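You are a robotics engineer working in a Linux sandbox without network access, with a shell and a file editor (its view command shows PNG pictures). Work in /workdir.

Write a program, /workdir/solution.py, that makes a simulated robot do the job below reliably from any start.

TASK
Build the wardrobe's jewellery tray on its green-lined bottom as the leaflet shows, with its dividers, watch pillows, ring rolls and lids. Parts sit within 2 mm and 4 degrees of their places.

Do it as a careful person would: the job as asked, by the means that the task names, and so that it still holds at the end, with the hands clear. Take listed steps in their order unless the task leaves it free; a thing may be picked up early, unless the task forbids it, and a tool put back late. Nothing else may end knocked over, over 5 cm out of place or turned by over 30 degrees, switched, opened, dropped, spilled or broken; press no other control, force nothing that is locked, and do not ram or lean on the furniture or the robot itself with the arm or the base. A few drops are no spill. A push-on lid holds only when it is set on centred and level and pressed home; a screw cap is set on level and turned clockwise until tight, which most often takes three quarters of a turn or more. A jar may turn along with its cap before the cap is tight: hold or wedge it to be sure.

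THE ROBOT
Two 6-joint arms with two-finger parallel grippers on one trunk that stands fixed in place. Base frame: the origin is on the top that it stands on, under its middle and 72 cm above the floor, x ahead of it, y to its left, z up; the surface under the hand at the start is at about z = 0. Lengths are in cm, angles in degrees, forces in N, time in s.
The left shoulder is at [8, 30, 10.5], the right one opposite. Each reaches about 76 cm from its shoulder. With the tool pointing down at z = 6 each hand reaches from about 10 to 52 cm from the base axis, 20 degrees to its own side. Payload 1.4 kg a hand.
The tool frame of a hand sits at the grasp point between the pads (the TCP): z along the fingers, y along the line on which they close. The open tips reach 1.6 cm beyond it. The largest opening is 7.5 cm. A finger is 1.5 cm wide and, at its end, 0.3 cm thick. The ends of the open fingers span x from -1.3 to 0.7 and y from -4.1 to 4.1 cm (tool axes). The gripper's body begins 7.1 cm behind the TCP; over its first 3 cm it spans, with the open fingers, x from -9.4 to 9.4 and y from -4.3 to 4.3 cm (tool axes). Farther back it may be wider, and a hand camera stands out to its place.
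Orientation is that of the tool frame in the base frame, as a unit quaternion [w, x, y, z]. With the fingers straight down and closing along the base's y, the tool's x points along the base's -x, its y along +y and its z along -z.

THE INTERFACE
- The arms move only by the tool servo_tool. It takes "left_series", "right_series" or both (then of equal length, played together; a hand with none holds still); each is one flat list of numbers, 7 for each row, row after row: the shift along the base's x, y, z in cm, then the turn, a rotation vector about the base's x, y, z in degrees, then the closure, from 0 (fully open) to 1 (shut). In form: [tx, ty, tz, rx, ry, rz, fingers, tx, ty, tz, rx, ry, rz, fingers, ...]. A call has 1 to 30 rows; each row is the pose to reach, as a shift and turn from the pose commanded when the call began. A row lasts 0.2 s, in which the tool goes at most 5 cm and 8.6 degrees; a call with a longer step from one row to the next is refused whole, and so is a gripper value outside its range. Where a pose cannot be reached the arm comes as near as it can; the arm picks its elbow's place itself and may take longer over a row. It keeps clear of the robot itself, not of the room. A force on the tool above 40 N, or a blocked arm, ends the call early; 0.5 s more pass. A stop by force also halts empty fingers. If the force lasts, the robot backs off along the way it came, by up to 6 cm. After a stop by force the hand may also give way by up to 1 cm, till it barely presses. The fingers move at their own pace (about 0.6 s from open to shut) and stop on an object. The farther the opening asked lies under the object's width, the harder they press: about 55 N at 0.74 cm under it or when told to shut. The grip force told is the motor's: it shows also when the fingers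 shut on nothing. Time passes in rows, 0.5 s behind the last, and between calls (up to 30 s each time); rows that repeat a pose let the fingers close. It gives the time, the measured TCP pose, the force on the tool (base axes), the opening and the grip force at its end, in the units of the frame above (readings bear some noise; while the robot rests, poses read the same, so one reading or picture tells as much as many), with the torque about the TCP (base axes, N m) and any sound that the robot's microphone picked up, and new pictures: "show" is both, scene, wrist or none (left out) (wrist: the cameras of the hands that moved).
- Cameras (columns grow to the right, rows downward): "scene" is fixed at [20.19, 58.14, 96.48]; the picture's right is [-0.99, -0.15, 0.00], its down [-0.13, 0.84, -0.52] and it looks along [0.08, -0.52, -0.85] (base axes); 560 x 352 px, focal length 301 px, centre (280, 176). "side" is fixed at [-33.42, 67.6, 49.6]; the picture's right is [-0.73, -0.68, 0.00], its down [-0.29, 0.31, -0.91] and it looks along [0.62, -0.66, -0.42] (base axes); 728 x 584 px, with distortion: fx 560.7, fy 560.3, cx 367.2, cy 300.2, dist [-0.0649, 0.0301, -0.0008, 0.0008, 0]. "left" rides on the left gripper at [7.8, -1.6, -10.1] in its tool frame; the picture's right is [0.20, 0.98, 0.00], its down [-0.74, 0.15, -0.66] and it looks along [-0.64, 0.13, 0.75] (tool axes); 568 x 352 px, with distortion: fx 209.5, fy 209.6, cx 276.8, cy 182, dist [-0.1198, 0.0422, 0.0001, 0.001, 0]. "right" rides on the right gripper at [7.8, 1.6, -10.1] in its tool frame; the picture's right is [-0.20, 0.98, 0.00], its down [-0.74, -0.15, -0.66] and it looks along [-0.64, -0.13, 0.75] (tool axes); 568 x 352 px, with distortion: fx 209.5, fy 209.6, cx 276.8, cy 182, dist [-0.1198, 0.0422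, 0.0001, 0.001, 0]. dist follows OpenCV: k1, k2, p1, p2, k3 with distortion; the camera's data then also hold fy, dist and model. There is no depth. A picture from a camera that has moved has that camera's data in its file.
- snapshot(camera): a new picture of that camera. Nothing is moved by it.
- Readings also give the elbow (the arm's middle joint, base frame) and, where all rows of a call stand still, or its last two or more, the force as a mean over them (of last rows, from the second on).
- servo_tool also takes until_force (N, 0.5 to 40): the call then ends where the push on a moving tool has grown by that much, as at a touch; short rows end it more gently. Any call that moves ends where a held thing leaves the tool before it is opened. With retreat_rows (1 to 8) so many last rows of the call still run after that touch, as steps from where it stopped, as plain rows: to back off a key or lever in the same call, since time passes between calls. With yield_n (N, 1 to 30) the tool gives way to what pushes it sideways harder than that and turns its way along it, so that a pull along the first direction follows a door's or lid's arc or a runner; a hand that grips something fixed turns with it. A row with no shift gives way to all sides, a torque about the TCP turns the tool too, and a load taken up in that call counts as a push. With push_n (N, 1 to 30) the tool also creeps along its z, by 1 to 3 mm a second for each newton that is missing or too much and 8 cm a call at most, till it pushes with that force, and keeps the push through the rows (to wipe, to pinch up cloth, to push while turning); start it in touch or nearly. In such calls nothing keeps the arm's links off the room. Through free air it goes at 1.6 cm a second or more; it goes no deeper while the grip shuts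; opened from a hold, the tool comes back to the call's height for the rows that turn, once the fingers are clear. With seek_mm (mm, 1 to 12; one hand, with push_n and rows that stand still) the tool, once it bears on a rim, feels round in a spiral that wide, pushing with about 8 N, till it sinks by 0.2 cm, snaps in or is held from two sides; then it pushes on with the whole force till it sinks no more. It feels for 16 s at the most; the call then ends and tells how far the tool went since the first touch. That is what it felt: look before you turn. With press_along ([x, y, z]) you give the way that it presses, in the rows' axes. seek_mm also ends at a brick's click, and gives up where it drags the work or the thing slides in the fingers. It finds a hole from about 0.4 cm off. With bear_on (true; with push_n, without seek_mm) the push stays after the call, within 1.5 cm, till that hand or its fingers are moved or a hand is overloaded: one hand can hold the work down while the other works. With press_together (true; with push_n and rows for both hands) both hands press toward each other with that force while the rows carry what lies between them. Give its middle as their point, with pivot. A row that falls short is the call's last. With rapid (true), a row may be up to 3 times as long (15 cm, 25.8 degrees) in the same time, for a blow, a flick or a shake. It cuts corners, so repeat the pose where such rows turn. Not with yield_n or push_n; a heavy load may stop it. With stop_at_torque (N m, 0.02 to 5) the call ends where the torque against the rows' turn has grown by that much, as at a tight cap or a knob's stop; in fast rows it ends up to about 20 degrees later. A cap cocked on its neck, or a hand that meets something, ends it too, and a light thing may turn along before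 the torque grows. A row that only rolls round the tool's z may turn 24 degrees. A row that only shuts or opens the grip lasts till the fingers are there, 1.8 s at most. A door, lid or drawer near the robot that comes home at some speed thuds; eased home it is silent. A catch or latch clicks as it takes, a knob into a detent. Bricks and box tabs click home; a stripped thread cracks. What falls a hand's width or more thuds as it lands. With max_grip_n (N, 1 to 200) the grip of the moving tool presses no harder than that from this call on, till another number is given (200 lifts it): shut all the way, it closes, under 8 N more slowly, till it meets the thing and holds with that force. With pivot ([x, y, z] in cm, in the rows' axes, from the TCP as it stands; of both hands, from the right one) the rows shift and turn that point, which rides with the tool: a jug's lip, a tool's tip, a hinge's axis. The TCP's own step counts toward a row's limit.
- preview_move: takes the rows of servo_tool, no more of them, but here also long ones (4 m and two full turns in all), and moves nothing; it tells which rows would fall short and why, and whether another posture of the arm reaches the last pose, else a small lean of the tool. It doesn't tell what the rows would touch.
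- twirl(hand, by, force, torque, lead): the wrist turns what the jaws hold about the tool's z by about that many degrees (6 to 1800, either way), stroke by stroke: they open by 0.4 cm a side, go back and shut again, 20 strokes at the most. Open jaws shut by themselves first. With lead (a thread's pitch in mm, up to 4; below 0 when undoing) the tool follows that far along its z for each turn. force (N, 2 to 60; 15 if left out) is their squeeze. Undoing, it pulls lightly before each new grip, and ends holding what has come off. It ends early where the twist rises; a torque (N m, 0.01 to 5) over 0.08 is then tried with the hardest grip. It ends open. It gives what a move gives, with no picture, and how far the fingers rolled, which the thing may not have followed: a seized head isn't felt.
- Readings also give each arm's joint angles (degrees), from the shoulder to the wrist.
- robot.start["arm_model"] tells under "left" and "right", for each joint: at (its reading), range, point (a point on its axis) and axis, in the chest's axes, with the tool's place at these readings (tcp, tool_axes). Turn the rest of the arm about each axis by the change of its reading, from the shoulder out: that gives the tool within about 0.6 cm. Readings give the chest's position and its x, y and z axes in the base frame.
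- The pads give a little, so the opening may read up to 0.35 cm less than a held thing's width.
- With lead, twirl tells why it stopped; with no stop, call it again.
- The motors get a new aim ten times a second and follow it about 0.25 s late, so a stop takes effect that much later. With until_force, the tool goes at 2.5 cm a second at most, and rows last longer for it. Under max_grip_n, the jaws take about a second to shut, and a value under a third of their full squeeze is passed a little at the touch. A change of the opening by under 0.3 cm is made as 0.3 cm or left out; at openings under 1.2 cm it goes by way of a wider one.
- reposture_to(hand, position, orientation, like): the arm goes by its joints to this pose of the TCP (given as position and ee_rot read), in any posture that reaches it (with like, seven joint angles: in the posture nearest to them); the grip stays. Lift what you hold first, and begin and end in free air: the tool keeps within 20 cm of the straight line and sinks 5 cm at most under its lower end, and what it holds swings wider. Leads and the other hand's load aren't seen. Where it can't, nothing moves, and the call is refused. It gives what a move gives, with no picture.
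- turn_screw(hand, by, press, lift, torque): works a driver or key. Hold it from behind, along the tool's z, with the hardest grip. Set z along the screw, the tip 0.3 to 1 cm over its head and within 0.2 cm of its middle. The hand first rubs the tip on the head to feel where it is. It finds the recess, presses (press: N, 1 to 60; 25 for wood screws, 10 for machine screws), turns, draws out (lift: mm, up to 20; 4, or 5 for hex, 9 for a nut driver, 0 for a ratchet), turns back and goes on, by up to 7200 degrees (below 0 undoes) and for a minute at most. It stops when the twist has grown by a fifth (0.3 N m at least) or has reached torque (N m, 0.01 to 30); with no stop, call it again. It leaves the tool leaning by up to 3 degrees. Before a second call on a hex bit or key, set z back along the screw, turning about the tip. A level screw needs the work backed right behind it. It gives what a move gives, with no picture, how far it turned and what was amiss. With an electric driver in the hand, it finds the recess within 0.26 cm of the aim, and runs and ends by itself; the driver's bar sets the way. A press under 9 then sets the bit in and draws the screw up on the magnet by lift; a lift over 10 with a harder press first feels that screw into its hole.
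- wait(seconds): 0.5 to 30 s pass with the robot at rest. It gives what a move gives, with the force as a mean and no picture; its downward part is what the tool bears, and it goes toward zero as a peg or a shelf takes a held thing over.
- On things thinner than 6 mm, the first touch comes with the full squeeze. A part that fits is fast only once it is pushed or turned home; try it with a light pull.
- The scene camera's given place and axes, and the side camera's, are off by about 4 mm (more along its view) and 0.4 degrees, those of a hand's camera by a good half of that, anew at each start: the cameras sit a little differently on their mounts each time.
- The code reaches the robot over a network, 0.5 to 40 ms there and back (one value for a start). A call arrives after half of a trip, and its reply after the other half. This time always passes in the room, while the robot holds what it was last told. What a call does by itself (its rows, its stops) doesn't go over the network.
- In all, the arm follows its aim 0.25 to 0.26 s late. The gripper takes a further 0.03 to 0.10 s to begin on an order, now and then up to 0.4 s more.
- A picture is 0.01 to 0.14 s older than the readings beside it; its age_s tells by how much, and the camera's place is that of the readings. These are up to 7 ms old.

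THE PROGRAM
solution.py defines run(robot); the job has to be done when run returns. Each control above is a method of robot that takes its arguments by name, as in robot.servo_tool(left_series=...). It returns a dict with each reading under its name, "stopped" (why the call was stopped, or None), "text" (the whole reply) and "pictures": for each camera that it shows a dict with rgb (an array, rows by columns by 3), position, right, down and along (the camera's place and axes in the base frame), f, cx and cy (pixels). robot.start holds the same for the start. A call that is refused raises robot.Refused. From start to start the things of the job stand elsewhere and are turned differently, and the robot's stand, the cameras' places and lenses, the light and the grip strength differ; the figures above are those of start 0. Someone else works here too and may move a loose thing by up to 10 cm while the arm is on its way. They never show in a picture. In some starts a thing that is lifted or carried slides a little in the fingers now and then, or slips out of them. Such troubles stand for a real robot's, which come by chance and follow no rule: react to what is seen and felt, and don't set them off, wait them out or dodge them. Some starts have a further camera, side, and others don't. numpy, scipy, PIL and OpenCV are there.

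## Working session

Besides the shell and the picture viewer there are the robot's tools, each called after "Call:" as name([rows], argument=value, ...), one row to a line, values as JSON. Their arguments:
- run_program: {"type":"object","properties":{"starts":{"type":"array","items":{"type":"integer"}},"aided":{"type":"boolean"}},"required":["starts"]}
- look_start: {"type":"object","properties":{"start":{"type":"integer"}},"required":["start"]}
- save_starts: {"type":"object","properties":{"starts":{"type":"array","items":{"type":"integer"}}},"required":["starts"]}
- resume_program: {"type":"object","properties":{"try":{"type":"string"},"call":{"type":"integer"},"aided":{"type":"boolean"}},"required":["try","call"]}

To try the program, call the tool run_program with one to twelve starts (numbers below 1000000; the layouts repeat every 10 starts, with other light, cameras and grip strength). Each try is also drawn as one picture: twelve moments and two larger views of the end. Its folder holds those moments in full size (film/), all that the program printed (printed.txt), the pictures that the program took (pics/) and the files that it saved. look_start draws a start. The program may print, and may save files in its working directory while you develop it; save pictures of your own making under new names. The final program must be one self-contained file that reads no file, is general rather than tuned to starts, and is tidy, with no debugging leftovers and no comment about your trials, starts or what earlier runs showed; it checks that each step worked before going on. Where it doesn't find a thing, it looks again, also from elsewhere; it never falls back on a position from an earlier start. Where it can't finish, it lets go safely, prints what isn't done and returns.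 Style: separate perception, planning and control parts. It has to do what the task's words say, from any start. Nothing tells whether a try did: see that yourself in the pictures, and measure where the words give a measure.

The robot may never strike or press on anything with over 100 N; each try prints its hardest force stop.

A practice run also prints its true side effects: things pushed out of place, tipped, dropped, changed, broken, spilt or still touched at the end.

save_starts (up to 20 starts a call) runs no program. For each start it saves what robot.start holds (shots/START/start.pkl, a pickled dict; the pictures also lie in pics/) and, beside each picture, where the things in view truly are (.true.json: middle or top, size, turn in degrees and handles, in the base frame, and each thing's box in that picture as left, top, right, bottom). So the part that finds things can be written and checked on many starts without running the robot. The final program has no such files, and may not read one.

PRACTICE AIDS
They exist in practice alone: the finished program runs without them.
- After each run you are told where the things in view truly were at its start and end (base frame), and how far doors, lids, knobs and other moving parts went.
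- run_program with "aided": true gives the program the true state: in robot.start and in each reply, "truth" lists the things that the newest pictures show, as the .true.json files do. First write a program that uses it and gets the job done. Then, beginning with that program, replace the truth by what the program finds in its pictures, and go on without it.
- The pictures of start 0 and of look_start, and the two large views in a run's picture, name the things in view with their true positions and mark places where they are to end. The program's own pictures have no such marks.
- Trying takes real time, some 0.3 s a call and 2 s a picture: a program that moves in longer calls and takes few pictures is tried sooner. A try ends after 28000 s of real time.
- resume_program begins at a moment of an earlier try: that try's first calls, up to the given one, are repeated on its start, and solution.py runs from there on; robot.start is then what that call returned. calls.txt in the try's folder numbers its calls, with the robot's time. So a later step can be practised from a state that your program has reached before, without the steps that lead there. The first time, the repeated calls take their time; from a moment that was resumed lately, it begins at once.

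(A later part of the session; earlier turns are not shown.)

```bash
cd /workdir && cat src/65_fitting.py
```

```text
# ======================================================================================
# Control: leading a held part into its seat
# ======================================================================================

# The boards whose grooves take the ends of a board.
MATES = {SHORT_WALL: LONG_WALL, LONG_DIVIDER: SHORT_WALL, SHORT_DIVIDER: LONG_WALL}


def sway(count, radius):
    """Circles, as complex numbers, of ten rows each; they swell at first and die away at last."""
    rows = np.arange(count)
    return radius * np.interp(rows, (0, 5, count - 8, count - 1), (0, 1, 1, 0)) \
        * np.exp(.2j * np.pi * rows)


class Fitting:
    """What fitting a board and fitting a block have in common."""

    def __init__(self, arm, seat):
        self.arm, self.seat, self.tracker = arm, seat, arm.tracker
        self.body, self.entry = arm.load, ENTRY[arm.load.kind]

    def arrive(self, T):
        """Carries the part over the tray and makes sure that the tray is still there."""
        tray = self.tracker.tray
        self.arm.travel_over(T, (2, 1))
        self.tracker.unsettle(tray, .1)
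        support = self.arm.check_hold()
        if pooled([support[body] for body in support if tray in (body, body.parent)]).share < .45:
            self.tracker.unsettle(tray, 1)
            raise Trouble('the tray is not where it was')

    def hover(self, tool, times):
        for _ in range(times):
            self.arm.settle_at(tool())
            self.arm.check_hold(.01)

    def push(self, poses):
        self.arm.lead(poses)
        self.tracker.unsettle(self.tracker.tray, .04)
        self.arm.check_hold(.03)

    def repeat(self, attempt, times):
        """Makes ever bolder attempts until one works."""
        if not any(attempt(boldness) for boldness in range(times)):
            raise Trouble(f'the {self.body.kind} does not go in')

    def height(self):
        return rise(self.body.kind, self.body.pose, self.tracker.tray.pose @ self.seat)

    def finish(self, home=True):
        """Lets the part go. It is expected to lie in its seat then, or else to stand high in it."""
        arm, tray = self.arm, self.tracker.tray
        arm.relax()
        height = 0 if home else self.height()
        spread = np.array([.06, .06, .04 + height / 2] + [6 / self.body.shape.size[X]] * 3)
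        arm.let_go(tray, 1)
        self.tracker.put(self.body, shift(z=height) @ self.seat,
                         spread * (1 + (self.body.kind in CUSHIONS)), tray)
        arm.withdraw(4)


class BoardFitting(Fitting):
    """Starts the end of a board that the camera sees, then the other, and pushes it home. An
    end that meets the rim of its groove or the top of its pin is swayed until it sinks."""

    def __init__(self, arm, seat):
        super().__init__(arm, seat)
        self.on_pins = self.body.kind == LONG_WALL
        self.near = np.sign(self.body.value[X, X])
        self.half = PINS[-1, X] if self.on_pins else self.body.shape.size[X] / 2
        self.slope, self.short = (.8, 0) if self.on_pins else (1.4, -.15)

    def target(self):
        """The seat in the base frame, moved to where the grooves for it have come to be."""
        seat = self.seat
        mates = [b for b in self.tracker.all(MATES.get(self.body.kind)) if b.place is not None]
        if mates:
            ends = apply(seat, grid((-self.half, self.half), (0,), (self.entry,)))
            mates = [min(mates, key=lambda b: norm(b.place[:3, 3] - end)) for end in ends]
            a, b = (apply(mate.value @ inv(mate.place), end) for mate, end in zip(mates, ends))
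            seat = flat(*(a + b)[:2] / 2, seat[Z, 3], np.degrees(np.arctan2(*(b - a)[1::-1])))
        return self.tracker.tray.pose @ seat

    def tool(self, depths, along=0, across=(0, 0)):
        """The tool's pose at which the near and the far end are so deep in, and so far aside."""
        tilt, yaw = (np.degrees(np.arcsin(self.near * (a - b) / 2 / self.half))
                     for a, b in (depths, across))
        part = shift(self.near * (self.half + along), across[0], self.entry - depths[0]) \
            @ turn(Z, yaw) @ turn(Y, tilt) @ shift(-self.near * self.half)
        return self.target() @ part @ inv(self.body.value)

    def dipped(self, depth, aside=0j):
        """The tool's pose with the near end at a depth, and the far end held higher."""
        return self.tool((depth, depth - self.slope), self.short + self.on_pins * aside.real,
                         (aside.imag, aside.imag))

    def depths(self):
        """How deep the near and the far end are in."""
        ends = grid((self.near * self.half, -self.near * self.half), (0,), (0,))
        return self.entry - apply(inv(self.target()) @ self.body.pose, ends)[:, Z]

    def near_end_is_in(self):
        return self.depths()[0] > (.35 if self.on_pins else .65)

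    def start_near_end(self, boldness):
        self.hover(lambda: self.dipped(-.7), 2)
        count = 29 if boldness == 0 else 56
        depths = np.interp(np.linspace(0, 1, count), (0, .1, .8, 1),
                           (-.7, -.2, .7, 1 if self.on_pins else 1.4))
        self.push([self.dipped(*row) for row in zip(depths, sway(count, .1 + .16 * boldness))])
        return self.near_end_is_in()

    def start_far_end(self, boldness):
        """In grooves the near end is kept against the back of its own, so that the far end clears."""
        if not self.near_end_is_in():
            self.repeat(self.start_near_end, 5)
        depths = np.interp(np.linspace(0, 1, 56), (0, .1, .7, 1),
                           (-.6, -.3, .8, 1.3 if self.on_pins else 1.9))
        aside = sway(56, .22 + .2 * boldness)
        along = np.interp(depths, (-.6, -.3, .6, 1), (self.short, *[.3 + .1 * boldness] * 2, 0)) \
            + np.interp(depths, (.6, 1), (0, .7)) * aside.real
        self.push([self.tool((max(d, .8 if self.on_pins else 1), d), a * (not self.on_pins), (0, s))
                   for d, a, s in zip(depths, along, aside.imag)])
        if not self.on_pins and np.subtract(*self.depths()) > .35:
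            self.note_far_end_on_rim()
        return self.depths().min() > (.4 if self.on_pins else 1.2)

    def note_far_end_on_rim(self):
        """A far end that lags lies on the rim, and has swung the board in the pads, which the
        camera hardly shows."""
        self.tracker.unsettle(self.body, 1, slide=.05)
        self.tracker.constrain(self.body, self.tracker.tray, [(-self.near * self.half, 0, 0)], Z,
                               WALL_TOP, .15)

    def push_home(self, boldness):
        """The board is home at its full depth, or near that once it goes no deeper."""
        before, beyond = self.depths().min(), self.entry + .8 + .5 * boldness
        depths = np.r_[np.linspace(before - .2, beyond, 12 + int(3 * self.entry)), [beyond] * 4]
        self.push([self.tool((d, d), s.real, (s.imag, s.imag))
                   for d, s in zip(depths, sway(len(depths), .08 + .15 * boldness))])
        after = self.depths().min()
        return after > self.entry - (.45 if boldness and after < before + .08 else .15)

    def run(self):
        """Tells whether the board went home. One that sticks is let go, since drawing it back
        would lift the boards that it is wedged in."""
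        self.arrive(self.dipped(-1.3))
        self.repeat(self.start_far_end, 4)
        home = False
        try:
            home = any(self.push_home(boldness) for boldness in range(3))
        finally:
            self.finish(home)
        return home


class BlockFitting(Fitting):
    """Lowers a cushion or a lid into its cell."""

    def tool(self, height, x=0, y=0):
        return self.tracker.tray.pose @ self.seat @ shift(x, y, height) @ inv(self.body.value)

    def lower_cushion(self, boldness):
        """A cushion goes down until the fingers reach the dividers, and slides the rest."""
        release, count = RELEASE[self.body.kind], 59 + 30 * (boldness > 0)
        heights = np.interp(np.linspace(0, 1, count), (0, .06, .8, .96),
                            (self.entry + .5, self.entry - .1, release, release - .9 - .8 * boldness))
        self.push([self.tool(h, s.real, s.imag)
                   for h, s in zip(heights, sway(count, .22 + .14 * boldness))])
        return self.height() < release + .5 + .15 * boldness

    def lower_lid(self, boldness):
        """A lid passes the wall's top with room, then goes down along the wall."""
        to_wall = np.sign(self.seat[:2, 3] @ self.seat[:2, Y])
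        heights = np.interp(np.linspace(0, 1, 56), (0, .15, .3, .85, 1), (self.entry + .5, 1.1, .85, -.2, -.6))
        across = to_wall * np.interp(heights, (.9, 1.1), (.2 + .1 * boldness, -.25))
        along = sway(56, .15 + .17 * boldness).real
        self.push([self.tool(*row) for row in zip(heights, along, across)])
        return self.height() < .35

    def lower(self, boldness):
        self.hover(lambda: self.tool(self.entry + .5), 2)
        return self.lower_lid(boldness) if self.body.kind == LID else self.lower_cushion(boldness)

    def run(self):
        """Tells whether the part went home."""
        self.arrive(self.tool(self.entry + 1.3))
        self.repeat(self.lower, 5)
        self.finish()
        return self.body.kind == LID


def press_home(arm, body, seat, grasp):
    """Presses on a part in its seat with the shut fingers, which are set as for a grasp. Tells
    whether they find its top where it belongs."""
    tracker, tool, soft = arm.tracker, seat @ grasp.pose, body.kind in CUSHIONS
    tool[Z, 3] += seat[Z, 3] + body.shape.size[Z] - apply(tool, finger_points(0))[:, Z].min()
    above = shift(z=2.8 if soft else 1.5 + rise(body.kind, body.value, seat)) @ tool

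    def height():
        tracker.refit(arm.view(), tracker.tray, (.03, .3))
        return (inv(tracker.tray.pose) @ arm.hand.pose - tool)[Z, 3]

    arm.opening = 0
    arm.travel_over(tracker.tray.pose @ above, (2, 1))
    for _ in range(2 - soft):
        height()
        arm.settle_at(tracker.tray.pose @ above)
    height()
    tracker.put(body, seat, [.03] * 3 + [.3] * 3, tracker.tray)
    for beyond in (1.2, 2.2, 3.2):
        arm.ease_to(tracker.tray.pose @ shift(z=-beyond) @ tool, .3, 4, touching=True)
        if (found := height()) < (.35 if soft else .2):
            break
    arm.ease_to(tracker.tray.pose @ shift(z=3) @ tool)
    return -.7 < found < (.7 if soft else .35)
```

```bash
cd /workdir && cat src/00_head.py src/10_kit.py
```

```text
"""Builds the jewellery tray with two arms.

The file has four parts: models (geometry, the kit, the arms), perception (finding and
tracking things in the pictures), planning (grasps and paths) and control (the moves
and the job). Lengths are in cm, angles in degrees, and poses are 4 x 4 matrices.
"""
import itertools
from collections import namedtuple
from functools import cache, cached_property
from types import SimpleNamespace

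import cv2
import numpy as np
from scipy import ndimage
from scipy.spatial import ConvexHull
from scipy.spatial.distance import cdist
from scipy.spatial.transform import Rotation

SIDES = ('left', 'right')
X, Y, Z = range(3)
norm = np.linalg.norm


class Trouble(Exception):
    """A step did not work out."""


def other_side(side):
    return SIDES[1 - SIDES.index(side)]


# ======================================================================================
# Models: poses
# ======================================================================================

def rot(vector):
    return cv2.Rodrigues(np.radians(np.asarray(vector, float)))[0]


def rotvec(matrix):
    return Rotation.from_matrix(matrix).as_rotvec(degrees=True)


def pose(position=(0, 0, 0), rotation=np.eye(3)):
    T = np.eye(4)
    T[:3, :3], T[:3, 3] = rotation, position
    return T


def shift(x=0, y=0, z=0):
    return pose((x, y, z))


def turn(axis, angles):
    """The rotation about one axis, for one angle or for an array of them."""
    angles = np.radians(angles)
    i, j = (axis + 1) % 3, (axis + 2) % 3
    T = np.zeros(np.shape(angles) + (4, 4))
    T[..., axis, axis] = T[..., 3, 3] = 1
    T[..., i, i] = T[..., j, j] = np.cos(angles)
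    T[..., j, i] = np.sin(angles)
    T[..., i, j] = -T[..., j, i]
    return T


def flat(x, y, z, yaw):
    return shift(x, y, z) @ turn(Z, yaw)


def inv(T):
    return np.linalg.inv(T)


def apply(T, points):
    return np.asarray(points, float) @ T[:3, :3].T + T[:3, 3]


def apply_each(poses, points):
    return points @ np.swapaxes(poses[..., :3, :3], -1, -2) + poses[..., None, :3, 3]


def nudge(T, step):
    """Shifts a pose and turns it about its own origin, both in its parent's axes."""
    return pose(T[:3, 3] + step[:3], rot(step[3:]) @ T[:3, :3])


def difference(A, B):
    """The step that nudges pose B onto pose A."""
    return np.r_[A[:3, 3] - B[:3, 3], rotvec(A[:3, :3] @ B[:3, :3].T)]


def between(A, B, shares):
    """Poses on the straight way from A to B."""
    step = difference(B, A)
    return np.array([nudge(A, share * step) for share in shares])


def screws(axes, origin):
    """Turns a nudge in these axes about this origin into a twist about the base origin."""
    return np.block([[axes, np.radians(np.cross(origin, axes.T).T)], [np.zeros((3, 3)), axes]])


def heading(T):
    return np.degrees(np.arctan2(T[1, 0], T[0, 0]))


def is_upright(T):
    return T[Z, Z] > .8


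def grid(*axes):
    return np.array(list(itertools.product(*axes)), float)


HALF_TURN = turn(Z, 180)


# ======================================================================================
# Models: the kit
# ======================================================================================

TABLE, WALNUT, GREEN, PINE, RED, CREAM, BRASS, UNKNOWN = range(8)


class Solid:
    """A convex piece of one material; a smooth one has no edges but its outline."""

    def __init__(self, cloud, material, smooth=False):
        hull = ConvexHull(cloud)
        self.material, self.smooth = material, smooth
        self.cloud = hull.points[hull.vertices]
        self.planes = np.unique(hull.equations.round(5), axis=0)
        self.low, self.high = self.cloud.min(0), self.cloud.max(0)

    def distance(self, points):
        """How far points are outside a box or a wedge; below zero inside."""
        beyond = points @ self.planes[:, :3].T + self.planes[:, 3]
        return norm(np.maximum(beyond, 0), axis=-1) + np.minimum(beyond.max(-1), 0)


def box(x, y, z, material):
    """A box from three ranges; a single number is a size about the origin."""
    return Solid(grid(*[(-r / 2, r / 2) if np.isscalar(r) else r for r in (x, y, z)]), material)


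def peg(x, y, rings, material):
    angles = np.linspace(0, 2 * np.pi, 16, endpoint=False)
    return Solid([(x + r * np.cos(a), y + r * np.sin(a), z) for r, z in rings for a in angles],
                 material, smooth=True)


def cushion(size, radius, material):
    corner = np.array([v for v in grid(*[(0, .42, 1)] * 3) if v.max() == 1])
    corner = np.array(size) / 2 - radius + radius * corner / norm(corner, axis=1)[:, None]
    cloud = np.vstack([corner * signs for signs in grid(*[(-1, 1)] * 3)])
    return Solid(cloud + (0, 0, size[Z] / 2), material, smooth=True)


def between_cuts(length, cuts):
    """What is left of a length after cuts (middle, width) on both sides of its middle."""
    ends = sorted(s * middle + e * width / 2 for middle, width in cuts
                  for s in (-1, 1) for e in (-1, 1))
    ends = [-length / 2, *ends, length / 2]
    return list(zip(ends[::2], ends[1::2]))


class Shape:
    """Solids that form one thing, and fewer that bound it for the arms to keep clear of."""

    def __init__(self, solids, bounds=None):
        self.solids = solids
        self.low = np.min([s.low for s in solids], 0)
        self.high = np.max([s.high for s in solids], 0)
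        self.size, self.middle = self.high - self.low, (self.high + self.low) / 2
        self.bounds = bounds or [box(*zip(self.low, self.high), UNKNOWN)]

    def distance(self, points):
        return np.min([bound.distance(points) for bound in self.bounds], 0)

    @cached_property
    def edges(self, spacing=.3):
        """Rows of point and step along those edges that the joined boxes still have."""
        boxes = [s for s in self.solids if len(s.cloud) == 8 and s.material != UNKNOWN]
        rows = [np.zeros((0, 6))]
        for solid, axis, corner in itertools.product(boxes, range(3), grid((0, 1), (0, 1))):
            size, across = solid.high - solid.low, [(axis + 1) % 3, (axis + 2) % 3]
            if size[axis] < .2:
                continue
            count = max(2, int(size[axis] / spacing))
            step = np.eye(3)[axis] * size[axis] / count
            points = solid.low + np.outer(np.arange(count) + .5, step)
            points[:, across] += corner * size[across]
            around = np.full((4, count), -1)
            for materials, side in zip(around, ((-1, -1), (1, -1), (1, 1), (-1, 1))):
                probe = points.copy()
                probe[:, across] += .004 * np.array(side)
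                for other in boxes:
                    materials[((probe > other.low) & (probe < other.high)).all(1)] = other.material
            a, b, c, d = around
            level = ((a == b) & (c == d)) | ((a == d) & (b == c))
            rows.append(np.c_[points, np.tile(step, (count, 1))][~level & (around.min(0) < 0)])
        return np.unique(np.vstack(rows).round(4), axis=0)

    def corners(self):
        return grid(*zip(self.low, self.high))

    @cached_property
    def skin(self):
        """Points on the edges of the bounding box."""
        corners = self.corners()
        return np.vstack([np.linspace(a, b, 2 + int(norm(a - b) / 1.2))
                          for a, b in itertools.combinations(corners, 2) if (a != b).sum() == 1])


def wall(length, thickness, grooves):
    back, cut, front = -thickness / 2, thickness / 2 - .4, thickness / 2
    return [box(length, (back, cut), (0, 4.5), WALNUT)] + \
        [box(x, (cut, front), (0, 4.5), WALNUT) for x in between_cuts(length, grooves)]


def divider(length, notch_at, whole, notched):
    return [box(length, .6, whole, PINE)] + \
        [box(x, .6, notched, PINE) for x in between_cuts(length, [(notch_at, .68)])]


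SLOTS, SLOT_FLOOR = (-6.75, -2.25, 2.25, 6.75), .9


def holder(length):
    """A plate with two combs; the boards stand in them along its x."""
    rails = [sorted(s * np.array([length / 2 - 2.3, length / 2 - .8])) for s in (-1, 1)]
    teeth = between_cuts(17.5, [(y, 1) for y in SLOTS if y > 0])
    plate = box(length, 17.5, (0, .6), PINE)
    return Shape([plate] + [box(x, 17.5, (.6, .9), PINE) for x in rails]
                 + [box(x, y, (.9, 2.1), PINE) for x in rails for y in teeth],
                 bounds=[plate] + [box(x, 17.5, (.6, 2.1), PINE) for x in rails])


FLOOR, WALL_TOP, DIVIDER_TOP = .9, 5.4, 4.5     # heights in the tray's frame
PINS = grid((-8.5, 8.5), (-8.9, 8.9), (FLOOR + .9,))


def lined_bottom():
    plate, lining = box(27, 19, (0, FLOOR), WALNUT), box(23.7, 16.5, (FLOOR, FLOOR + .04), GREEN)
    pins = [peg(x, y, [(.3, FLOOR), (.3, top - .15), (.18, top)], PINE) for x, y, top in PINS]
    return Shape([plate, lining] + pins,
                 bounds=[plate] + [box(*zip(pin.low, pin.high), PINE) for pin in pins])


BOTTOM, LONG_WALL, SHORT_WALL, LONG_DIVIDER, SHORT_DIVIDER, ROLL, PILLOW, LID = KIT = (
    'bottom', 'long wall', 'short wall', 'long divider', 'short divider', 'ring roll',
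    'watch pillow', 'lid')
LONG_HOLDER, SHORT_HOLDER = HOLDERS = 'long holder', 'short holder'
LEAFLET = 'leaflet'
BOARDS = (LONG_WALL, SHORT_WALL, LONG_DIVIDER, SHORT_DIVIDER)
CUSHIONS = (ROLL, PILLOW)
HELD_IN = dict(zip(BOARDS, HOLDERS * 2))

# Each origin is under the thing's middle; x is along its length and grooves face +y.
SHAPES = {kind: Shape(solids) for kind, solids in {
    LONG_WALL: wall(27, 1.2, [(12.4, 1.08), (4.2, .68)]),
    SHORT_WALL: wall(17.32, 1, [(2.9, .68)]),
    LONG_DIVIDER: divider(24.52, 4.2, (0, 1.8), (1.8, 3.6)),
    SHORT_DIVIDER: divider(17.32, 2.9, (1.8, 3.6), (0, 1.8)),
    ROLL: [cushion((7.6, 2.5, 3.2), .83, RED)],
    PILLOW: [cushion((7.2, 5, 3.8), 1.1, CREAM)],
    LID: [box(7.66, 4.95, (0, .6), WALNUT), box(8.3, 4.95, (.6, 1), WALNUT),
          peg(0, 0, [(.6, 1), (.6, 2.6)], BRASS)],
}.items()}
EASEL = [Solid([(x, y, z) for x in (-21, 21) for y, z in ((-11.75, 0), (11.75, 0), (8, 23.6),
                                                          (11.75, 23.6))], UNKNOWN)]
SHAPES.update({BOTTOM: lined_bottom(), LONG_HOLDER: holder(20), SHORT_HOLDER: holder(14),
               LEAFLET: Shape(EASEL, EASEL)})


def marks(*groups):
    return np.vstack([np.c_[grid(*where), np.tile(normal, (len(grid(*where)), 1))]
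                      for *where, normal in groups])


# Points in the grooves, notches and holes that tell which way round a board is, each with the
# normal of its face.
MARKS = {
    LONG_WALL: marks(((-12.4, -4.2, 4.2, 12.4), (.6,), (.7, 2.2, 3.8), (0, 1, 0)),
                     ((-12.4, -4.2, 4.2, 12.4), (.42,), (4.5,), (0, 0, 1)),
                     ((-8.5, 8.5), (-.1, 0, .1), (0,), (0, 0, -1))),
    SHORT_WALL: marks(((-2.9, 2.9), (.5,), (.7, 2.2, 3.8), (0, 1, 0)),
                      ((-2.9, 2.9), (.32,), (4.5,), (0, 0, 1))),
    LONG_DIVIDER: marks(*[((-4.2, 4.2), (.3 * s,), (2.4, 3), (0, s, 0)) for s in (-1, 1)]),
    SHORT_DIVIDER: marks(*[((-2.9, 2.9), (.3 * s,), (.6, 1.2), (0, s, 0)) for s in (-1, 1)]),
}


def pair(x, y, z, yaw):
    return [flat(x, y, z, yaw), flat(-x, -y, z, yaw + 180)]


# The places in the tray's frame, in the leaflet's order.
PLACES = {
    LONG_WALL: pair(0, -8.9, FLOOR, 0),
    SHORT_WALL: pair(12.4, 0, FLOOR, 90),
    LONG_DIVIDER: pair(0, -2.9, FLOOR, 0),
    SHORT_DIVIDER: pair(4.2, 0, FLOOR, 90),
    ROLL: pair(0, -1.28, FLOOR, 0),
    PILLOW: pair(8.2, 0, FLOOR, 0),
    LID: pair(0, -5.75, DIVIDER_TOP - .6, 0),
}

# How far above its place a part first meets the tray.
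ENTRY = {LONG_WALL: .9, SHORT_WALL: 4.5, LONG_DIVIDER: 4.5, SHORT_DIVIDER: 4.5,
         ROLL: 3.6, PILLOW: 4.5, LID: 1.5}


def seats(kind, places):
    """The poses that a part may have in some places; a wall has its grooves inward."""
    ways = [np.eye(4)] if kind in (LONG_WALL, SHORT_WALL) else [np.eye(4), HALF_TURN]
    return [place @ way for place in places for way in ways]


def seat_of(kind, T):
    """The seat in which a part lies, going by its pose in the tray's frame, or None. A board
    may still stand high in it."""
    corners, slack = SHAPES[kind].corners(), .7 if kind in CUSHIONS else .35
    for seat in seats(kind, PLACES[kind]):
        errors = apply(T, corners) - apply(seat, corners)
        errors[:, Z] -= errors[:, Z].clip(-.3, .8 * ENTRY[kind] * (kind in BOARDS))
        if norm(errors, axis=1).max() < slack:
            return seat
    return None


def rise(kind, T, seat):
    """How far the highest corner of a part's underside is above a seat."""
    return apply(inv(seat) @ T, SHAPES[kind].corners()[::2])[:, Z].max()
```

```bash
cd /workdir && cat src/70_job.py
```

```text
# ======================================================================================
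# Control: looking around
# ======================================================================================

# Points on the robot's left whose surroundings, with those on its right, cover the arms' reach.
LOOKOUTS = np.array([(14, 54, 0), (40, 42, 0), (42, 12, 0), (14, 12, 0)], float)


class Scout:
    """Moves the cameras about for the finder."""

    def __init__(self, robot, planner, arms):
        self.robot, self.planner, self.arms = robot, planner, arms
        self.tracker, self.finder = planner.tracker, Finder(planner.tracker)
        self.first_views = [self.tracker.view(*item) for item in robot.start['pictures'].items()]
        self.visited, self.surveyed = [], False

    def fixed_views(self):
        for arm in self.arms.values():
            arm.park()
        return [snapshot(self.robot, self.tracker, camera)
                for camera in self.tracker.cameras if camera not in SIDES]

    def look(self, side, target, radius, lowest, unlike):
        self.arms[other_side(side)].park()
        self.arms[side].travel(self.planner.viewpoint(side, target, radius, lowest, unlike))
        return self.arms[side].view()

    def tour(self, targets, radius, lowest):
        """A view of each point, by the nearer hand and from where it has not lately looked."""
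        views = []
        for target in targets:
            views.append(self.look(SIDES[int(target[Y] < 0)], target, radius, lowest, self.visited))
            self.visited = self.visited[-11:] + [views[-1].pose[:3, 3]]
        return views

    def tour_of_table(self):
        targets = np.vstack([LOOKOUTS, LOOKOUTS * (1, -1, 1)])
        on_table = cell_values(ndimage.binary_dilation(self.finder.table, iterations=20), targets)
        return self.tour(targets[on_table], 12, 18)

    def survey(self):
        """Finds everything for the first time."""
        for arm in self.arms.values():
            arm.travel(np.r_[arm.hand.joints[0], RAISED[1:]])
        views = self.first_views + self.fixed_views()
        self.finder.glance(views)
        views += self.tour_of_table()
        self.finder.first_look(views)
        self.finder.take_stock(views, [AT_REST])
        self.finder.glance(views)
        if self.tracker.lost(*KIT, *HOLDERS):
            self.finder.take_stock(views[-8:] + self.tour_of_table(), [AT_REST])
        self.surveyed = True

    def search(self, point):
        """Finds out what has changed around a point, and looks elsewhere for what is gone."""
        views = []
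        for more in (lambda: self.tour([point * (1, 1, 0)] * 3, 11, 14) + self.fixed_views(),
                     self.tour_of_table):
            views += more()
            self.finder.sift(views, .5)
            if self.tracker.lost(*KIT, *HOLDERS):
                self.finder.take_stock(views, [AT_REST, TUMBLED])
            if not self.tracker.lost(*KIT):
                break


# ======================================================================================
# Control: the job
# ======================================================================================

MOST_STEPS, MOST_TROUBLES = 120, 25


class Builder:
    """Does, step by step, whatever brings the tray nearer to being done."""

    def __init__(self, robot):
        self.robot, self.tracker = robot, Tracker(robot.start)
        self.planner = Planner(self.tracker)
        self.arms = {side: Arm(robot, self.planner, side) for side in SIDES}
        self.scout = Scout(robot, self.planner, self.arms)
        self.finder = self.scout.finder
        self.focus, self.home = self.tracker.tray, set()
        self.troubles, self.setbacks, self.upset = 0, 0, False

    def jobs(self):
        """The kinds and places that are still empty, in the leaflet's order."""
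        return [(kind, place) for kind, places in PLACES.items() for place in places
                if not any(body.place is not None and norm((body.place - place)[:3, 3]) < .1
                           for body in self.tracker.all(kind))]

    def route(self, kind):
        places = [place for wanted, place in self.jobs() if wanted == kind]
        return Route(self.planner, self.finder.bare_table, kind, places)

    def confirm(self, arm, body, amounts):
        """Makes sure that a part is where it is thought to be. Tells whether it also lies the
        way round that it was thought to."""
        view = arm.view()
        if self.tracker.refit(view, body, amounts)[body].poor:
            if not body.parent:
                self.tracker.lose(body)
            raise Trouble(f'the {body.kind} is not where it was')
        return not (body.kind in BOARDS and body.parent is not self.tracker.tray
                    and self.finder.turn_right(body, [view]))

    def reach_for(self, arm, body, grasp):
        """Brings the open fingers round a part, unless it proves to lie another way round."""
        arm.opening, self.focus = grasp.opening, body
        before = grasp.pose @ shift(z=-5 if body.is_held else -grasp.depth)
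        arm.travel_over(body.pose @ before, () if body.is_held else (5, 3.5, 2, 1))
        if not self.confirm(arm, body, (.05, .4) if body.parent else (.4, 1.2)):
            return False
        for goal, tolerance in ((before, .4), (grasp.pose, .15)):
            for _ in range(3):
                arm.settle_at(body.pose @ goal)
                if not self.confirm(arm, body, (.02, .4)):
                    arm.withdraw(4)
                    return False
                if norm((inv(arm.hand.pose) @ body.pose @ goal)[:2, 3]) < tolerance:
                    break
        return True

    def has_room(self, side, body, grasp):
        """Whether a hand can come down on a part and lift it. Near the robot's own foot only
        the robot can tell."""
        arm, tool = self.arms[side], body.pose @ grasp.pose
        before, inward = tool @ shift(z=-grasp.depth), (arm.hand.chain.base - tool[:3, 3])[:2]
        q, margin = self.planner.reach(side, shift(*.7 * inward / norm(inward)) @ np.array(
            [shift(z=5) @ before, before, tool, shift(z=3.5) @ tool, shift(z=7) @ tool]))
        q = q[margin > 0]
        if not len(q) or self.planner.gaps(side, q, grasp.opening)[:, 3].min() > 2:
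            return True
        self.arms[other_side(side)].park()
        arm.travel(np.r_[np.clip(q[0, 0], -75, 75), RAISED[1:]])
        return arm.would_pass(q, grasp.opening)

    def take(self, side, body, grasp):
        arm = self.arms[side]
        self.arms[other_side(side)].park()
        if self.reach_for(arm, body, grasp):
            arm.close_on(body, grasp)
            arm.take_over(body)
            arm.lift()
            arm.check_hold()

    def stand(self, arm, spot):
        """Sets a held part down on the table."""
        body = arm.load
        arm.travel_over(spot @ inv(body.value), (5, 3.5, 2.2))
        arm.check_hold()
        arm.settle_at(shift(z=.8) @ spot @ inv(body.value))
        arm.check_hold(.02)
        arm.ease_to(shift(z=-.4) @ spot @ inv(body.value), .3, 4, touching=True)
        arm.let_go(None, arm.grasp.opening - arm.grasp.width)
        feet = apply(inv(spot), spot[:3, 3] * (1, 1, 0) + grid((-2, 2), (-2, 2), (0,)))
        self.tracker.constrain(body, None, feet, Z, 0, .1)
        arm.withdraw(arm.grasp.depth + 1)
        self.confirm(arm, body, (.1, .5))

    def hand_over(self, giver, offer, grasp):
        body, taker = giver.load, self.arms[other_side(giver.side)]
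        giver.travel_over(offer @ inv(body.value), ())
        giver.settle_at(giver.aim())
        giver.check_hold()
        if self.reach_for(taker, body, grasp):
            taker.close_on(body, grasp)
            taker.take_over(body)
            giver.grip(giver.grasp.opening)
            giver.withdraw(5)
            taker.check_hold()

    def put_aside(self, arm):
        """Sets a held part down wherever there is room."""
        body = arm.load
        spot = self.route(body.kind).spot(arm.side, body, arm.grasp._replace(pose=inv(body.value)), True)
        self.stand(arm, arm.taken_from if spot is None else spot)

    def fit(self, arm, seat):
        body = arm.load
        self.home.discard(body)
        if (BoardFitting if body.kind in BOARDS else BlockFitting)(arm, seat).run():
            self.home.add(body)
            self.inspect(arm, body)
        self.setbacks = 0

    def inspect(self, arm, body):
        """Looks from another side whether a part, and all the others, sit in their places."""
        tracker = self.tracker
        view = self.scout.look(arm.side, (body.middle + tracker.tray.middle) / 2, 7, 12,
                               [tracker.cameras[arm.side].pose[:3, 3]])
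        tracker.unsettle(tracker.tray, .05)
        for part, seen in tracker.refit(view, body, (0, .3, .8)).items():
            if part.parent is tracker.tray and part.kind not in CUSHIONS:
                seat = tracker.seat_of(part)
                if seat is None or seen.expected * (.5 - seen.share) > 4 \
                        or part is body and seen.expected > 15 and seen.poor:
                    tracker.unsettle(part, .3)
                    raise Trouble(f'a {part.kind} does not sit in its place')
                if rise(part.kind, part.value, seat) > .3:
                    self.home.discard(part)

    def press(self, body):
        """Presses a part home, by the arm that is at hand if it can."""
        route = Route(self.planner, None, body.kind, [body.place])
        options = [(grasp.cost + 3 * arm.is_parked(), side, grasp) for side, arm in self.arms.items()
                   for grasp in route.fitting[side][:1]]
        self.home.add(body)
        if options:
            _, side, grasp = min(options, key=lambda option: option[0])
            self.arms[other_side(side)].park()
            self.focus = body
            if not press_home(self.arms[side], body, next(route.fittings(side, [grasp]))[1], grasp):
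                self.tracker.lose(body)
                raise Trouble(f'a {body.kind} does not lie in its place')
            if body.kind not in CUSHIONS:
                self.inspect(self.arms[side], body)

    def advance(self, arm, kind):
        """Brings a held part one step nearer to its place, or sets it down to take it anew."""
        body = arm.load
        self.arms[other_side(arm.side)].park()
        step = body.kind == kind and arm.setbacks < 2 and self.route(kind).next_step(
            arm.side, body, arm.grasp._replace(pose=inv(body.value)))
        if not step:
            self.setbacks += 1
            self.put_aside(arm)
        elif step.action == STAND:
            self.stand(arm, step.pose)
        elif step.action == PASS:
            self.hand_over(arm, step.pose, step.grasp)
        else:
            self.fit(arm, step.pose)

    def pull_tray(self):
        """Pulls the tray by one of its walls to where the arms reach its empty places."""
        plan = plan_pull(self.planner, self.finder.table, self.jobs()) \
            or plan_pull(self.planner, self.finder.table, self.jobs()[:1])
        if not plan:
            raise Trouble('the tray is out of reach')
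        side, wall, grasp, step = plan
        arm, tray = self.arms[side], self.tracker.tray
        self.arms[other_side(side)].park()
        self.reach_for(arm, wall, grasp)
        arm.close_on(wall, grasp)
        self.home.discard(wall)
        start, origin, way, drawn = arm.aim(), tray.middle, step / norm(step), 0
        try:
            while drawn < norm(step) + 5 and (rest := norm(step) - (tray.middle - origin) @ way) > .4:
                before, drawn = arm.hand.pose, drawn + np.clip(rest, 1, 3)
                arm.ease_to(pose(drawn * way) @ start, .3, 3, touching=True)
                tray.value = shift(*(arm.hand.pose - before)[:2, 3]) @ tray.value
                self.confirm(arm, tray, (.3, 1))
        finally:
            arm.relax()
            arm.grip(arm.hand.opening + 1.5)
        arm.withdraw(4)
        self.confirm(arm, tray, (.1, .5))

    def recover(self):
        """Gets the hands clear and finds out how things lie now."""
        point = self.focus.middle if self.focus.known else self.tracker.tray.middle
        for arm in sorted(self.arms.values(), key=lambda arm: arm.load is not None):
            arm.setbacks += 1
            arm.get_clear()
        self.scout.search(point)
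        self.upset = False

    def unpressed(self):
        """The parts that lie in their seats but are not known to be home."""
        seated = [body for body in self.tracker.bodies if body.place is not None]
        self.home &= set(seated)
        return [body for body in seated if body not in self.home]

    def step(self):
        loaded = [arm for arm in self.arms.values() if arm.load]
        if self.unpressed() and not loaded:
            return self.press(self.unpressed()[0])
        kind, tray = self.jobs()[0][0], self.tracker.tray
        loose = [body for body in self.tracker.all(kind) if body.place is None]
        strays = [body for body in loose
                  if (np.abs(apply(inv(tray.pose), body.middle)) < tray.shape.size / 2)[:2].all()]
        if not tray.known or not (loaded or loose):
            raise Trouble(f'a {kind if tray.known else BOTTOM} is missing')
        if loaded:
            self.advance(loaded[0], kind)
        elif not self.route(kind).is_open():
            self.pull_tray()
        else:
            route, whim = self.route(kind), 2 * self.setbacks
            for choice in itertools.chain(route.choices(strays, whim), route.choices(loose, whim)):
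                if self.has_room(*choice):
                    return self.take(*choice)
            raise Trouble(f'no {kind} is within reach')

    def build(self):
        for _ in range(MOST_STEPS):
            try:
                if not self.scout.surveyed:
                    self.scout.survey()
                if self.upset:
                    self.recover()
                self.tracker.note_places()
                if not self.jobs() and not self.unpressed():
                    return
                self.step()
            except Exception as trouble:
                print(f'Trouble: {trouble}.')
                self.troubles, self.setbacks, self.upset = self.troubles + 1, self.setbacks + 1, True
                if self.troubles > MOST_TROUBLES:
                    return

    def clear_away(self):
        """Leaves the hands empty and out of the way."""
        for arm in self.arms.values():
            for action in (arm.get_clear, lambda: arm.load and self.put_aside(arm), arm.park):
                try:
                    action()
                except Exception as trouble:
                    print(f'Trouble: {trouble}.')


def run(robot):
    builder = Builder(robot)
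    builder.build()
    builder.clear_away()
    undone = [kind for kind, _ in builder.jobs()]
    print(f'Not in place: {", ".join(undone)}.' if undone else 'The tray is built.')
```

```bash
cd /workdir && cat dev/hooks.py; cat build.py; cat dev/sum.sh; sed -n 335,370p src/40_finder.py
```

```text
# ---- development hooks
import pickle, time, os, sys, traceback
np.set_printoptions(linewidth=200,precision=2,suppress=True)
DEV=SimpleNamespace(calls=0,t=0,log=open('log.txt','w',buffering=1),views=0,t0=time.time(),truth=None,rec=[],last=None,builder=None)
def note(*a):
    print('[%d|%d|%.0f]'%(DEV.calls,DEV.views,DEV.t),*[(' '.join('%.2f'%v for v in x.ravel()) if isinstance(x,np.ndarray) else '%.2f'%x if isinstance(x,float) else x) for x in a],file=DEV.log)
class Spy:
    def __init__(s,r): s.r=r; s.start=r.start; s.Refused=r.Refused
    def __getattr__(s,n):
        f=getattr(s.r,n)
        def g(**k):
            DEV.calls+=1; rep=f(**k); DEV.t=rep.get('t',DEV.t)
            if 't' in rep and 'left_position' in rep: DEV.last=rep
            if rep.get('truth'): DEV.truth=rep['truth']
            if rep.get('stopped') or any(w in rep['text'] for w in ('out of reach','thud','sound','heard')): note('REPLY',rep.get('stopped'),'|',*[l[:160] for l in rep['text'].split('\n') if any(w in l for w in ('out of reach','thud','sound','heard'))])
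            return rep
        return g
def wrap(cls,name,before=None,after=None):
    f=getattr(cls,name)
    def g(s,*a,**k):
        if before: before(s,*a,**k)
        r=f(s,*a,**k)
        if after: after(s,r,*a,**k)
        return r
    setattr(cls,name,g)
def truth_error(b):
    c=[(norm(np.array(t['centre'])-b.middle),t) for t in DEV.truth or [] if NAMES.get(t['name'])==b.kind]
    if not c: return '-'
    d,t=min(c,key=lambda x:x[0]); return 'T(%.1f %.1f %.1f tilt %s)'%(*(np.array(t['centre'])-b.middle),t['tilt'])
def viewed(tr,view,camera,picture):
    DEV.views+=1; view.number=DEV.views; view.raw=camera,picture,view.stance
wrap(Tracker,'view',after=viewed)
def save_view(view):
    os.makedirs('v',exist_ok=True); im=np.ascontiguousarray(draw(view,1.5)[...,::-1])
    cv2.putText(im,'%d c%d %s'%(view.number,DEV.calls,view.camera),(30,20),0,.6,(0,255,255),2); cv2.imwrite('v/%03d.jpg'%view.number,im,[1,80])
def observed(tr,sup,view):
    DEV.rec.append(sup); save_view(view)
wrap(Tracker,'observe',after=observed)
def refitting(tr,view,body,amounts): DEV.rec=[]; DEV.was=body.value
def refitted(tr,sup,view,body,amounts):
    d=difference(body.value,DEV.was)
    note('  view',view.camera,short(body.kind),'H' if body.is_held else '',*['%d/%.2f,%d/%.2f'%s[body] for s in DEV.rec],'moved %.2f %.1f'%(norm(d[:3]),norm(d[3:])),truth_error(body),'|',*['%s%.1f'%(short(b.kind),s.share) for b,s in sup.items() if s.expected>12 and b is not body and s.share<.6])
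wrap(Tracker,'refit',refitting,refitted)
class P(pickle.Pickler):
    def persistent_id(s,o):
        if isinstance(o,Spy): return 'robot'
        if isinstance(o,Shape): return next((k for k,v in SHAPES.items() if v is o),None)
        if isinstance(o,type) and globals().get(o.__name__) is o and o.__module__==Tracker.__module__: return 'class:'+o.__name__
class U(pickle.Unpickler):
    def persistent_load(s,k): return DEV.robot if k=='robot' else globals()[k[6:]] if k.startswith('class:') else SHAPES[k]
def dump(name,thing):
    os.makedirs('cp',exist_ok=True)
    with open('cp/%s.pkl'%name,'wb') as f: P(f).dump(thing)
def checkpoint(b):
    dump('%04d'%DEV.calls,(b,DEV.calls,DEV.views)); note('CHECKPOINT %.0fs'%(time.time()-DEV.t0))
def restore(path):
    b,DEV.calls,DEV.views=U(open(path,'rb')).load(); b.scout.surveyed=True; return b
def show_truth(b):
    tray=b.tracker.tray
    for t in DEV.truth or []:
        c=np.array(t['centre']); k=NAMES.get(t['name'])
        if k in KIT and norm(c-tray.middle)<16: note('   true',k,apply(inv(tray.pose),c),'yaw %.1f'%((t['yaw']-heading(tray.pose)+45)%90-45),'tilt',t['tilt'])
def stock(tr): return ['%s%s(%.0f,%.0f,%.1f)%s'%('' if b.known else 'LOST:',short(b.kind),*b.middle,'' if is_upright(b.pose) else '~') for b in tr.stock if b.place is None]
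wrap(Builder,'step',checkpoint)
wrap(Builder,'recover',lambda s:(checkpoint(s),note('RECOVER')),lambda s,r:note('FOUND',*stock(s.tracker)))
wrap(Scout,'survey',after=lambda s,r:(s.first_views.clear(),note('FOUND',*stock(s.tracker))))
wrap(Builder,'clear_away',after=lambda s,r:(s.scout.fixed_views(),placed(s,r,None,None)))
wrap(Builder,'take',lambda s,side,body,g:note('TAKE',body.kind,side,body.middle,g.use,'tilt %d'%np.degrees(np.arccos(-(body.pose@g.pose)[2,2])),'at',g.pose[:3,3]))
wrap(Builder,'stand',lambda s,arm,spot:note('STAND',spot[:3,3],heading(spot)))
wrap(Builder,'hand_over',lambda s,arm,offer,g:note('PASS',offer[:3,3],g.use))
wrap(Builder,'pull_tray',lambda s:note('PULL',s.tracker.tray.middle),lambda s,r:note('PULLED',s.tracker.tray.middle,heading(s.tracker.tray.pose)))
wrap(Arm,'close_on',after=lambda s,r,b,g:note('  gripped',s.hand.opening))
for _n in ('start_near_end','start_far_end','push_home'): wrap(BoardFitting,_n,after=lambda s,r,k,_n=_n:note(' ',_n,k,s.depths(),'ok' if r else 'AGAIN'))
wrap(BlockFitting,'lower',after=lambda s,r,k:note('  lower',k,s.height(),'ok' if r else 'AGAIN'))
wrap(Fitting,'finish',lambda s,*a:note('  RELEASE',s.body.kind,difference(inv(s.tracker.tray.pose)@s.body.pose,s.seat)))
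def placed(s,r,arm,seat):
    note('PLACED',*['%s %.2f %s;'%(short(b.kind),norm(difference(b.value,b.place if b.place is not None else seat)[:3]),seat_error(b)) for b in s.tracker.bodies if b.parent is s.tracker.tray][-14:])
def seat_error(b):
    """true error of the part nearest to b, in the true tray frame"""
    tr=[t for t in DEV.truth or [] if NAMES.get(t['name'])==BOTTOM]; c=[(norm(np.array(t['centre'])-b.middle),i,t) for i,t in enumerate(DEV.truth or []) if NAMES.get(t['name'])==b.kind]
    if not tr or not c: return '?'
    t=min(c)[2]; T=flat(*tr[0]['centre'][:2],tr[0]['centre'][2]-.9,tr[0]['yaw']); p=apply(inv(T),t['centre'])
    e=min((p-apply(P,b.shape.middle) for P in PLACES[b.kind]),key=norm)
    return 'ok' if norm(e)<.22 and t['tilt']<3 else 'E(%.1f %.1f %.1f tilt %s)'%(*e,t['tilt'])
wrap(Builder,'inspect',after=lambda s,r,arm,body:placed(s,r,arm,body.value))
wrap(Builder,'press',lambda s,b:note('PRESS',b.kind),lambda s,r,b:placed(s,r,None,b.value) if b.kind in CUSHIONS else 0)
wrap(Arm,'ease_to',after=lambda s,r,T,*a,**k:note('  press',(inv(s.tracker.tray.pose)@s.hand.pose)[2,3]-FINGERTIP) if s.opening==0 and not s.load and k.get('touching') else 0)
wrap(Trouble,'__init__',lambda s,*a:note('TROUBLE',*a))
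def guarded(cls,name):
    f=getattr(cls,name)
    def g(s,*a):
        try: return f(s,*a)
        except Trouble: raise
        except Exception: note('CRASH',traceback.format_exc()[-1200:]); raise
    setattr(cls,name,g)
guarded(Scout,'survey'); guarded(Builder,'step'); guarded(Builder,'recover')
wrap(Finder,'sift',lambda s,views,least:dump('search%04d_%d'%(DEV.calls,len(views)),(s,[v.raw for v in views],DEV.truth)) if not os.path.exists('cp/search%04d_%d.pkl'%(DEV.calls,len(views))) else 0,lambda s,r,views,least:note('  sift',len(views),*['%s%s%.2f/%d'%('' if b.known else 'LOST:',short(b.kind),b.support.share,b.support.expected) for b in s.tracker.stock if hasattr(b,'support') and (not b.known or b.support.share<.7 and b.support.expected>5)]))
def led(s,r,poses,touching=True):
    if VERBOSE: note('    lead',len(poses),'T' if touching else '','dq',s.hand.joints-s.posture(),'q',*s.hand.joints.round().astype(int),'F',*np.round(DEV.last[s.side+'_wrist_force']).astype(int),'w',s.hand.opening)
wrap(Arm,'lead',after=led)
wrap(BoardFitting,'note_far_end_on_rim',lambda s:note('  RIM',s.depths()))
wrap(Arm,'would_pass',after=lambda s,r,*a:note('  PREVIEW',r))
import sys,glob; sys.path.insert(0,'/workdir')
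src=''.join(open(f).read() for f in sorted(glob.glob('/workdir/src/[0-9]*.py')))
if len(sys.argv)>1:
    from tools import truth
    keep=('name','centre','yaw','tilt','foot_top_z')
    src+='\nALLTRUE=%r\n'%{s:[{k:t[k] for k in keep} for t in truth(s)+truth(s+10)] for s in range(10)}
    src+='RESUME=%r\n'%(sys.argv[2] if len(sys.argv)>2 else None)
    src+=open('/workdir/dev/aid.py').read()+open('/workdir/dev/hooks.py').read()+open('/workdir/dev/%s.py'%sys.argv[1]).read()
compile(src,'solution.py','exec'); open('/workdir/solution.py','w').write(src)
#!/bin/bash
# sum.sh batch : one summary per run
for d in /workdir/runs/$1*; do echo "== $(basename $d) $(grep -E 'UNDONE|END' $d/log.txt | tr '\n' ' ' | cut -c1-160)"; grep -E "TROUBLE|CRASH|PULL |PASS|RIM|AGAIN|REPLY" $d/log.txt | sed 's/^\[\([0-9]*\)|\([0-9]*\)|[0-9]*\] */\1|\2 /' | cut -c1-110 | head -${2:-14} | tr '\n' ';'; echo; grep PLACED $d/log.txt | tail -1 | grep -oE "[a-z]+ [0-9.]+ E\([^)]*\)" | tr '\n' ' '; done
        self.glance(views)
        self.find(views, self.LANDMARKS, [AT_REST], rough=True)
        self.tracker.review(views)
        for body in self.tracker.bodies:
            self.tracker.lose(body)
        self.glance(views)

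    def sift(self, views, least):
        """Fits everything to the views, and loses the things of whose edges less than a share
        shows. Tells whether there were any. A cushion's edges do not show in its cell."""
        tracker, support = self.tracker, self.tracker.review(views)
        for body in tracker.resting:
            seen = pooled([support[b] for b in support if body in (b, b.parent)])
            body.support = seen
            share = .3 if body.kind in HOLDERS else least
            missing = max(seen.expected * (share - seen.share),
                          seen.expected_along * (share - .15 - seen.share_along))
            if missing > 4 and (body.kind not in CUSHIONS or tracker.seat_of(body) is None):
                tracker.lose(body)
        return len(tracker.bodies) < len(support)

    def take_stock(self, views, hows):
        """Looks for all things that are lost, and again for those that then fit badly."""
        unsure = self.tracker.lost(*BOARDS)
        for least in (.6, .5, .4):
            if self.tracker.lost(*self.LANDMARKS):
                self.find(views, (BOTTOM, *HOLDERS), [AT_REST])
                self.find(views, CUSHIONS, [SEATED, *hows])
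                self.tracker.review(views)
            self.find(views, BOARDS, [SEATED])
            self.find(views, (*BOARDS, LID), [SEATED, *hows])
            if not self.sift(views, least):
                break
        for body in unsure:
            if body.known:
                self.turn_right(body, views)
```

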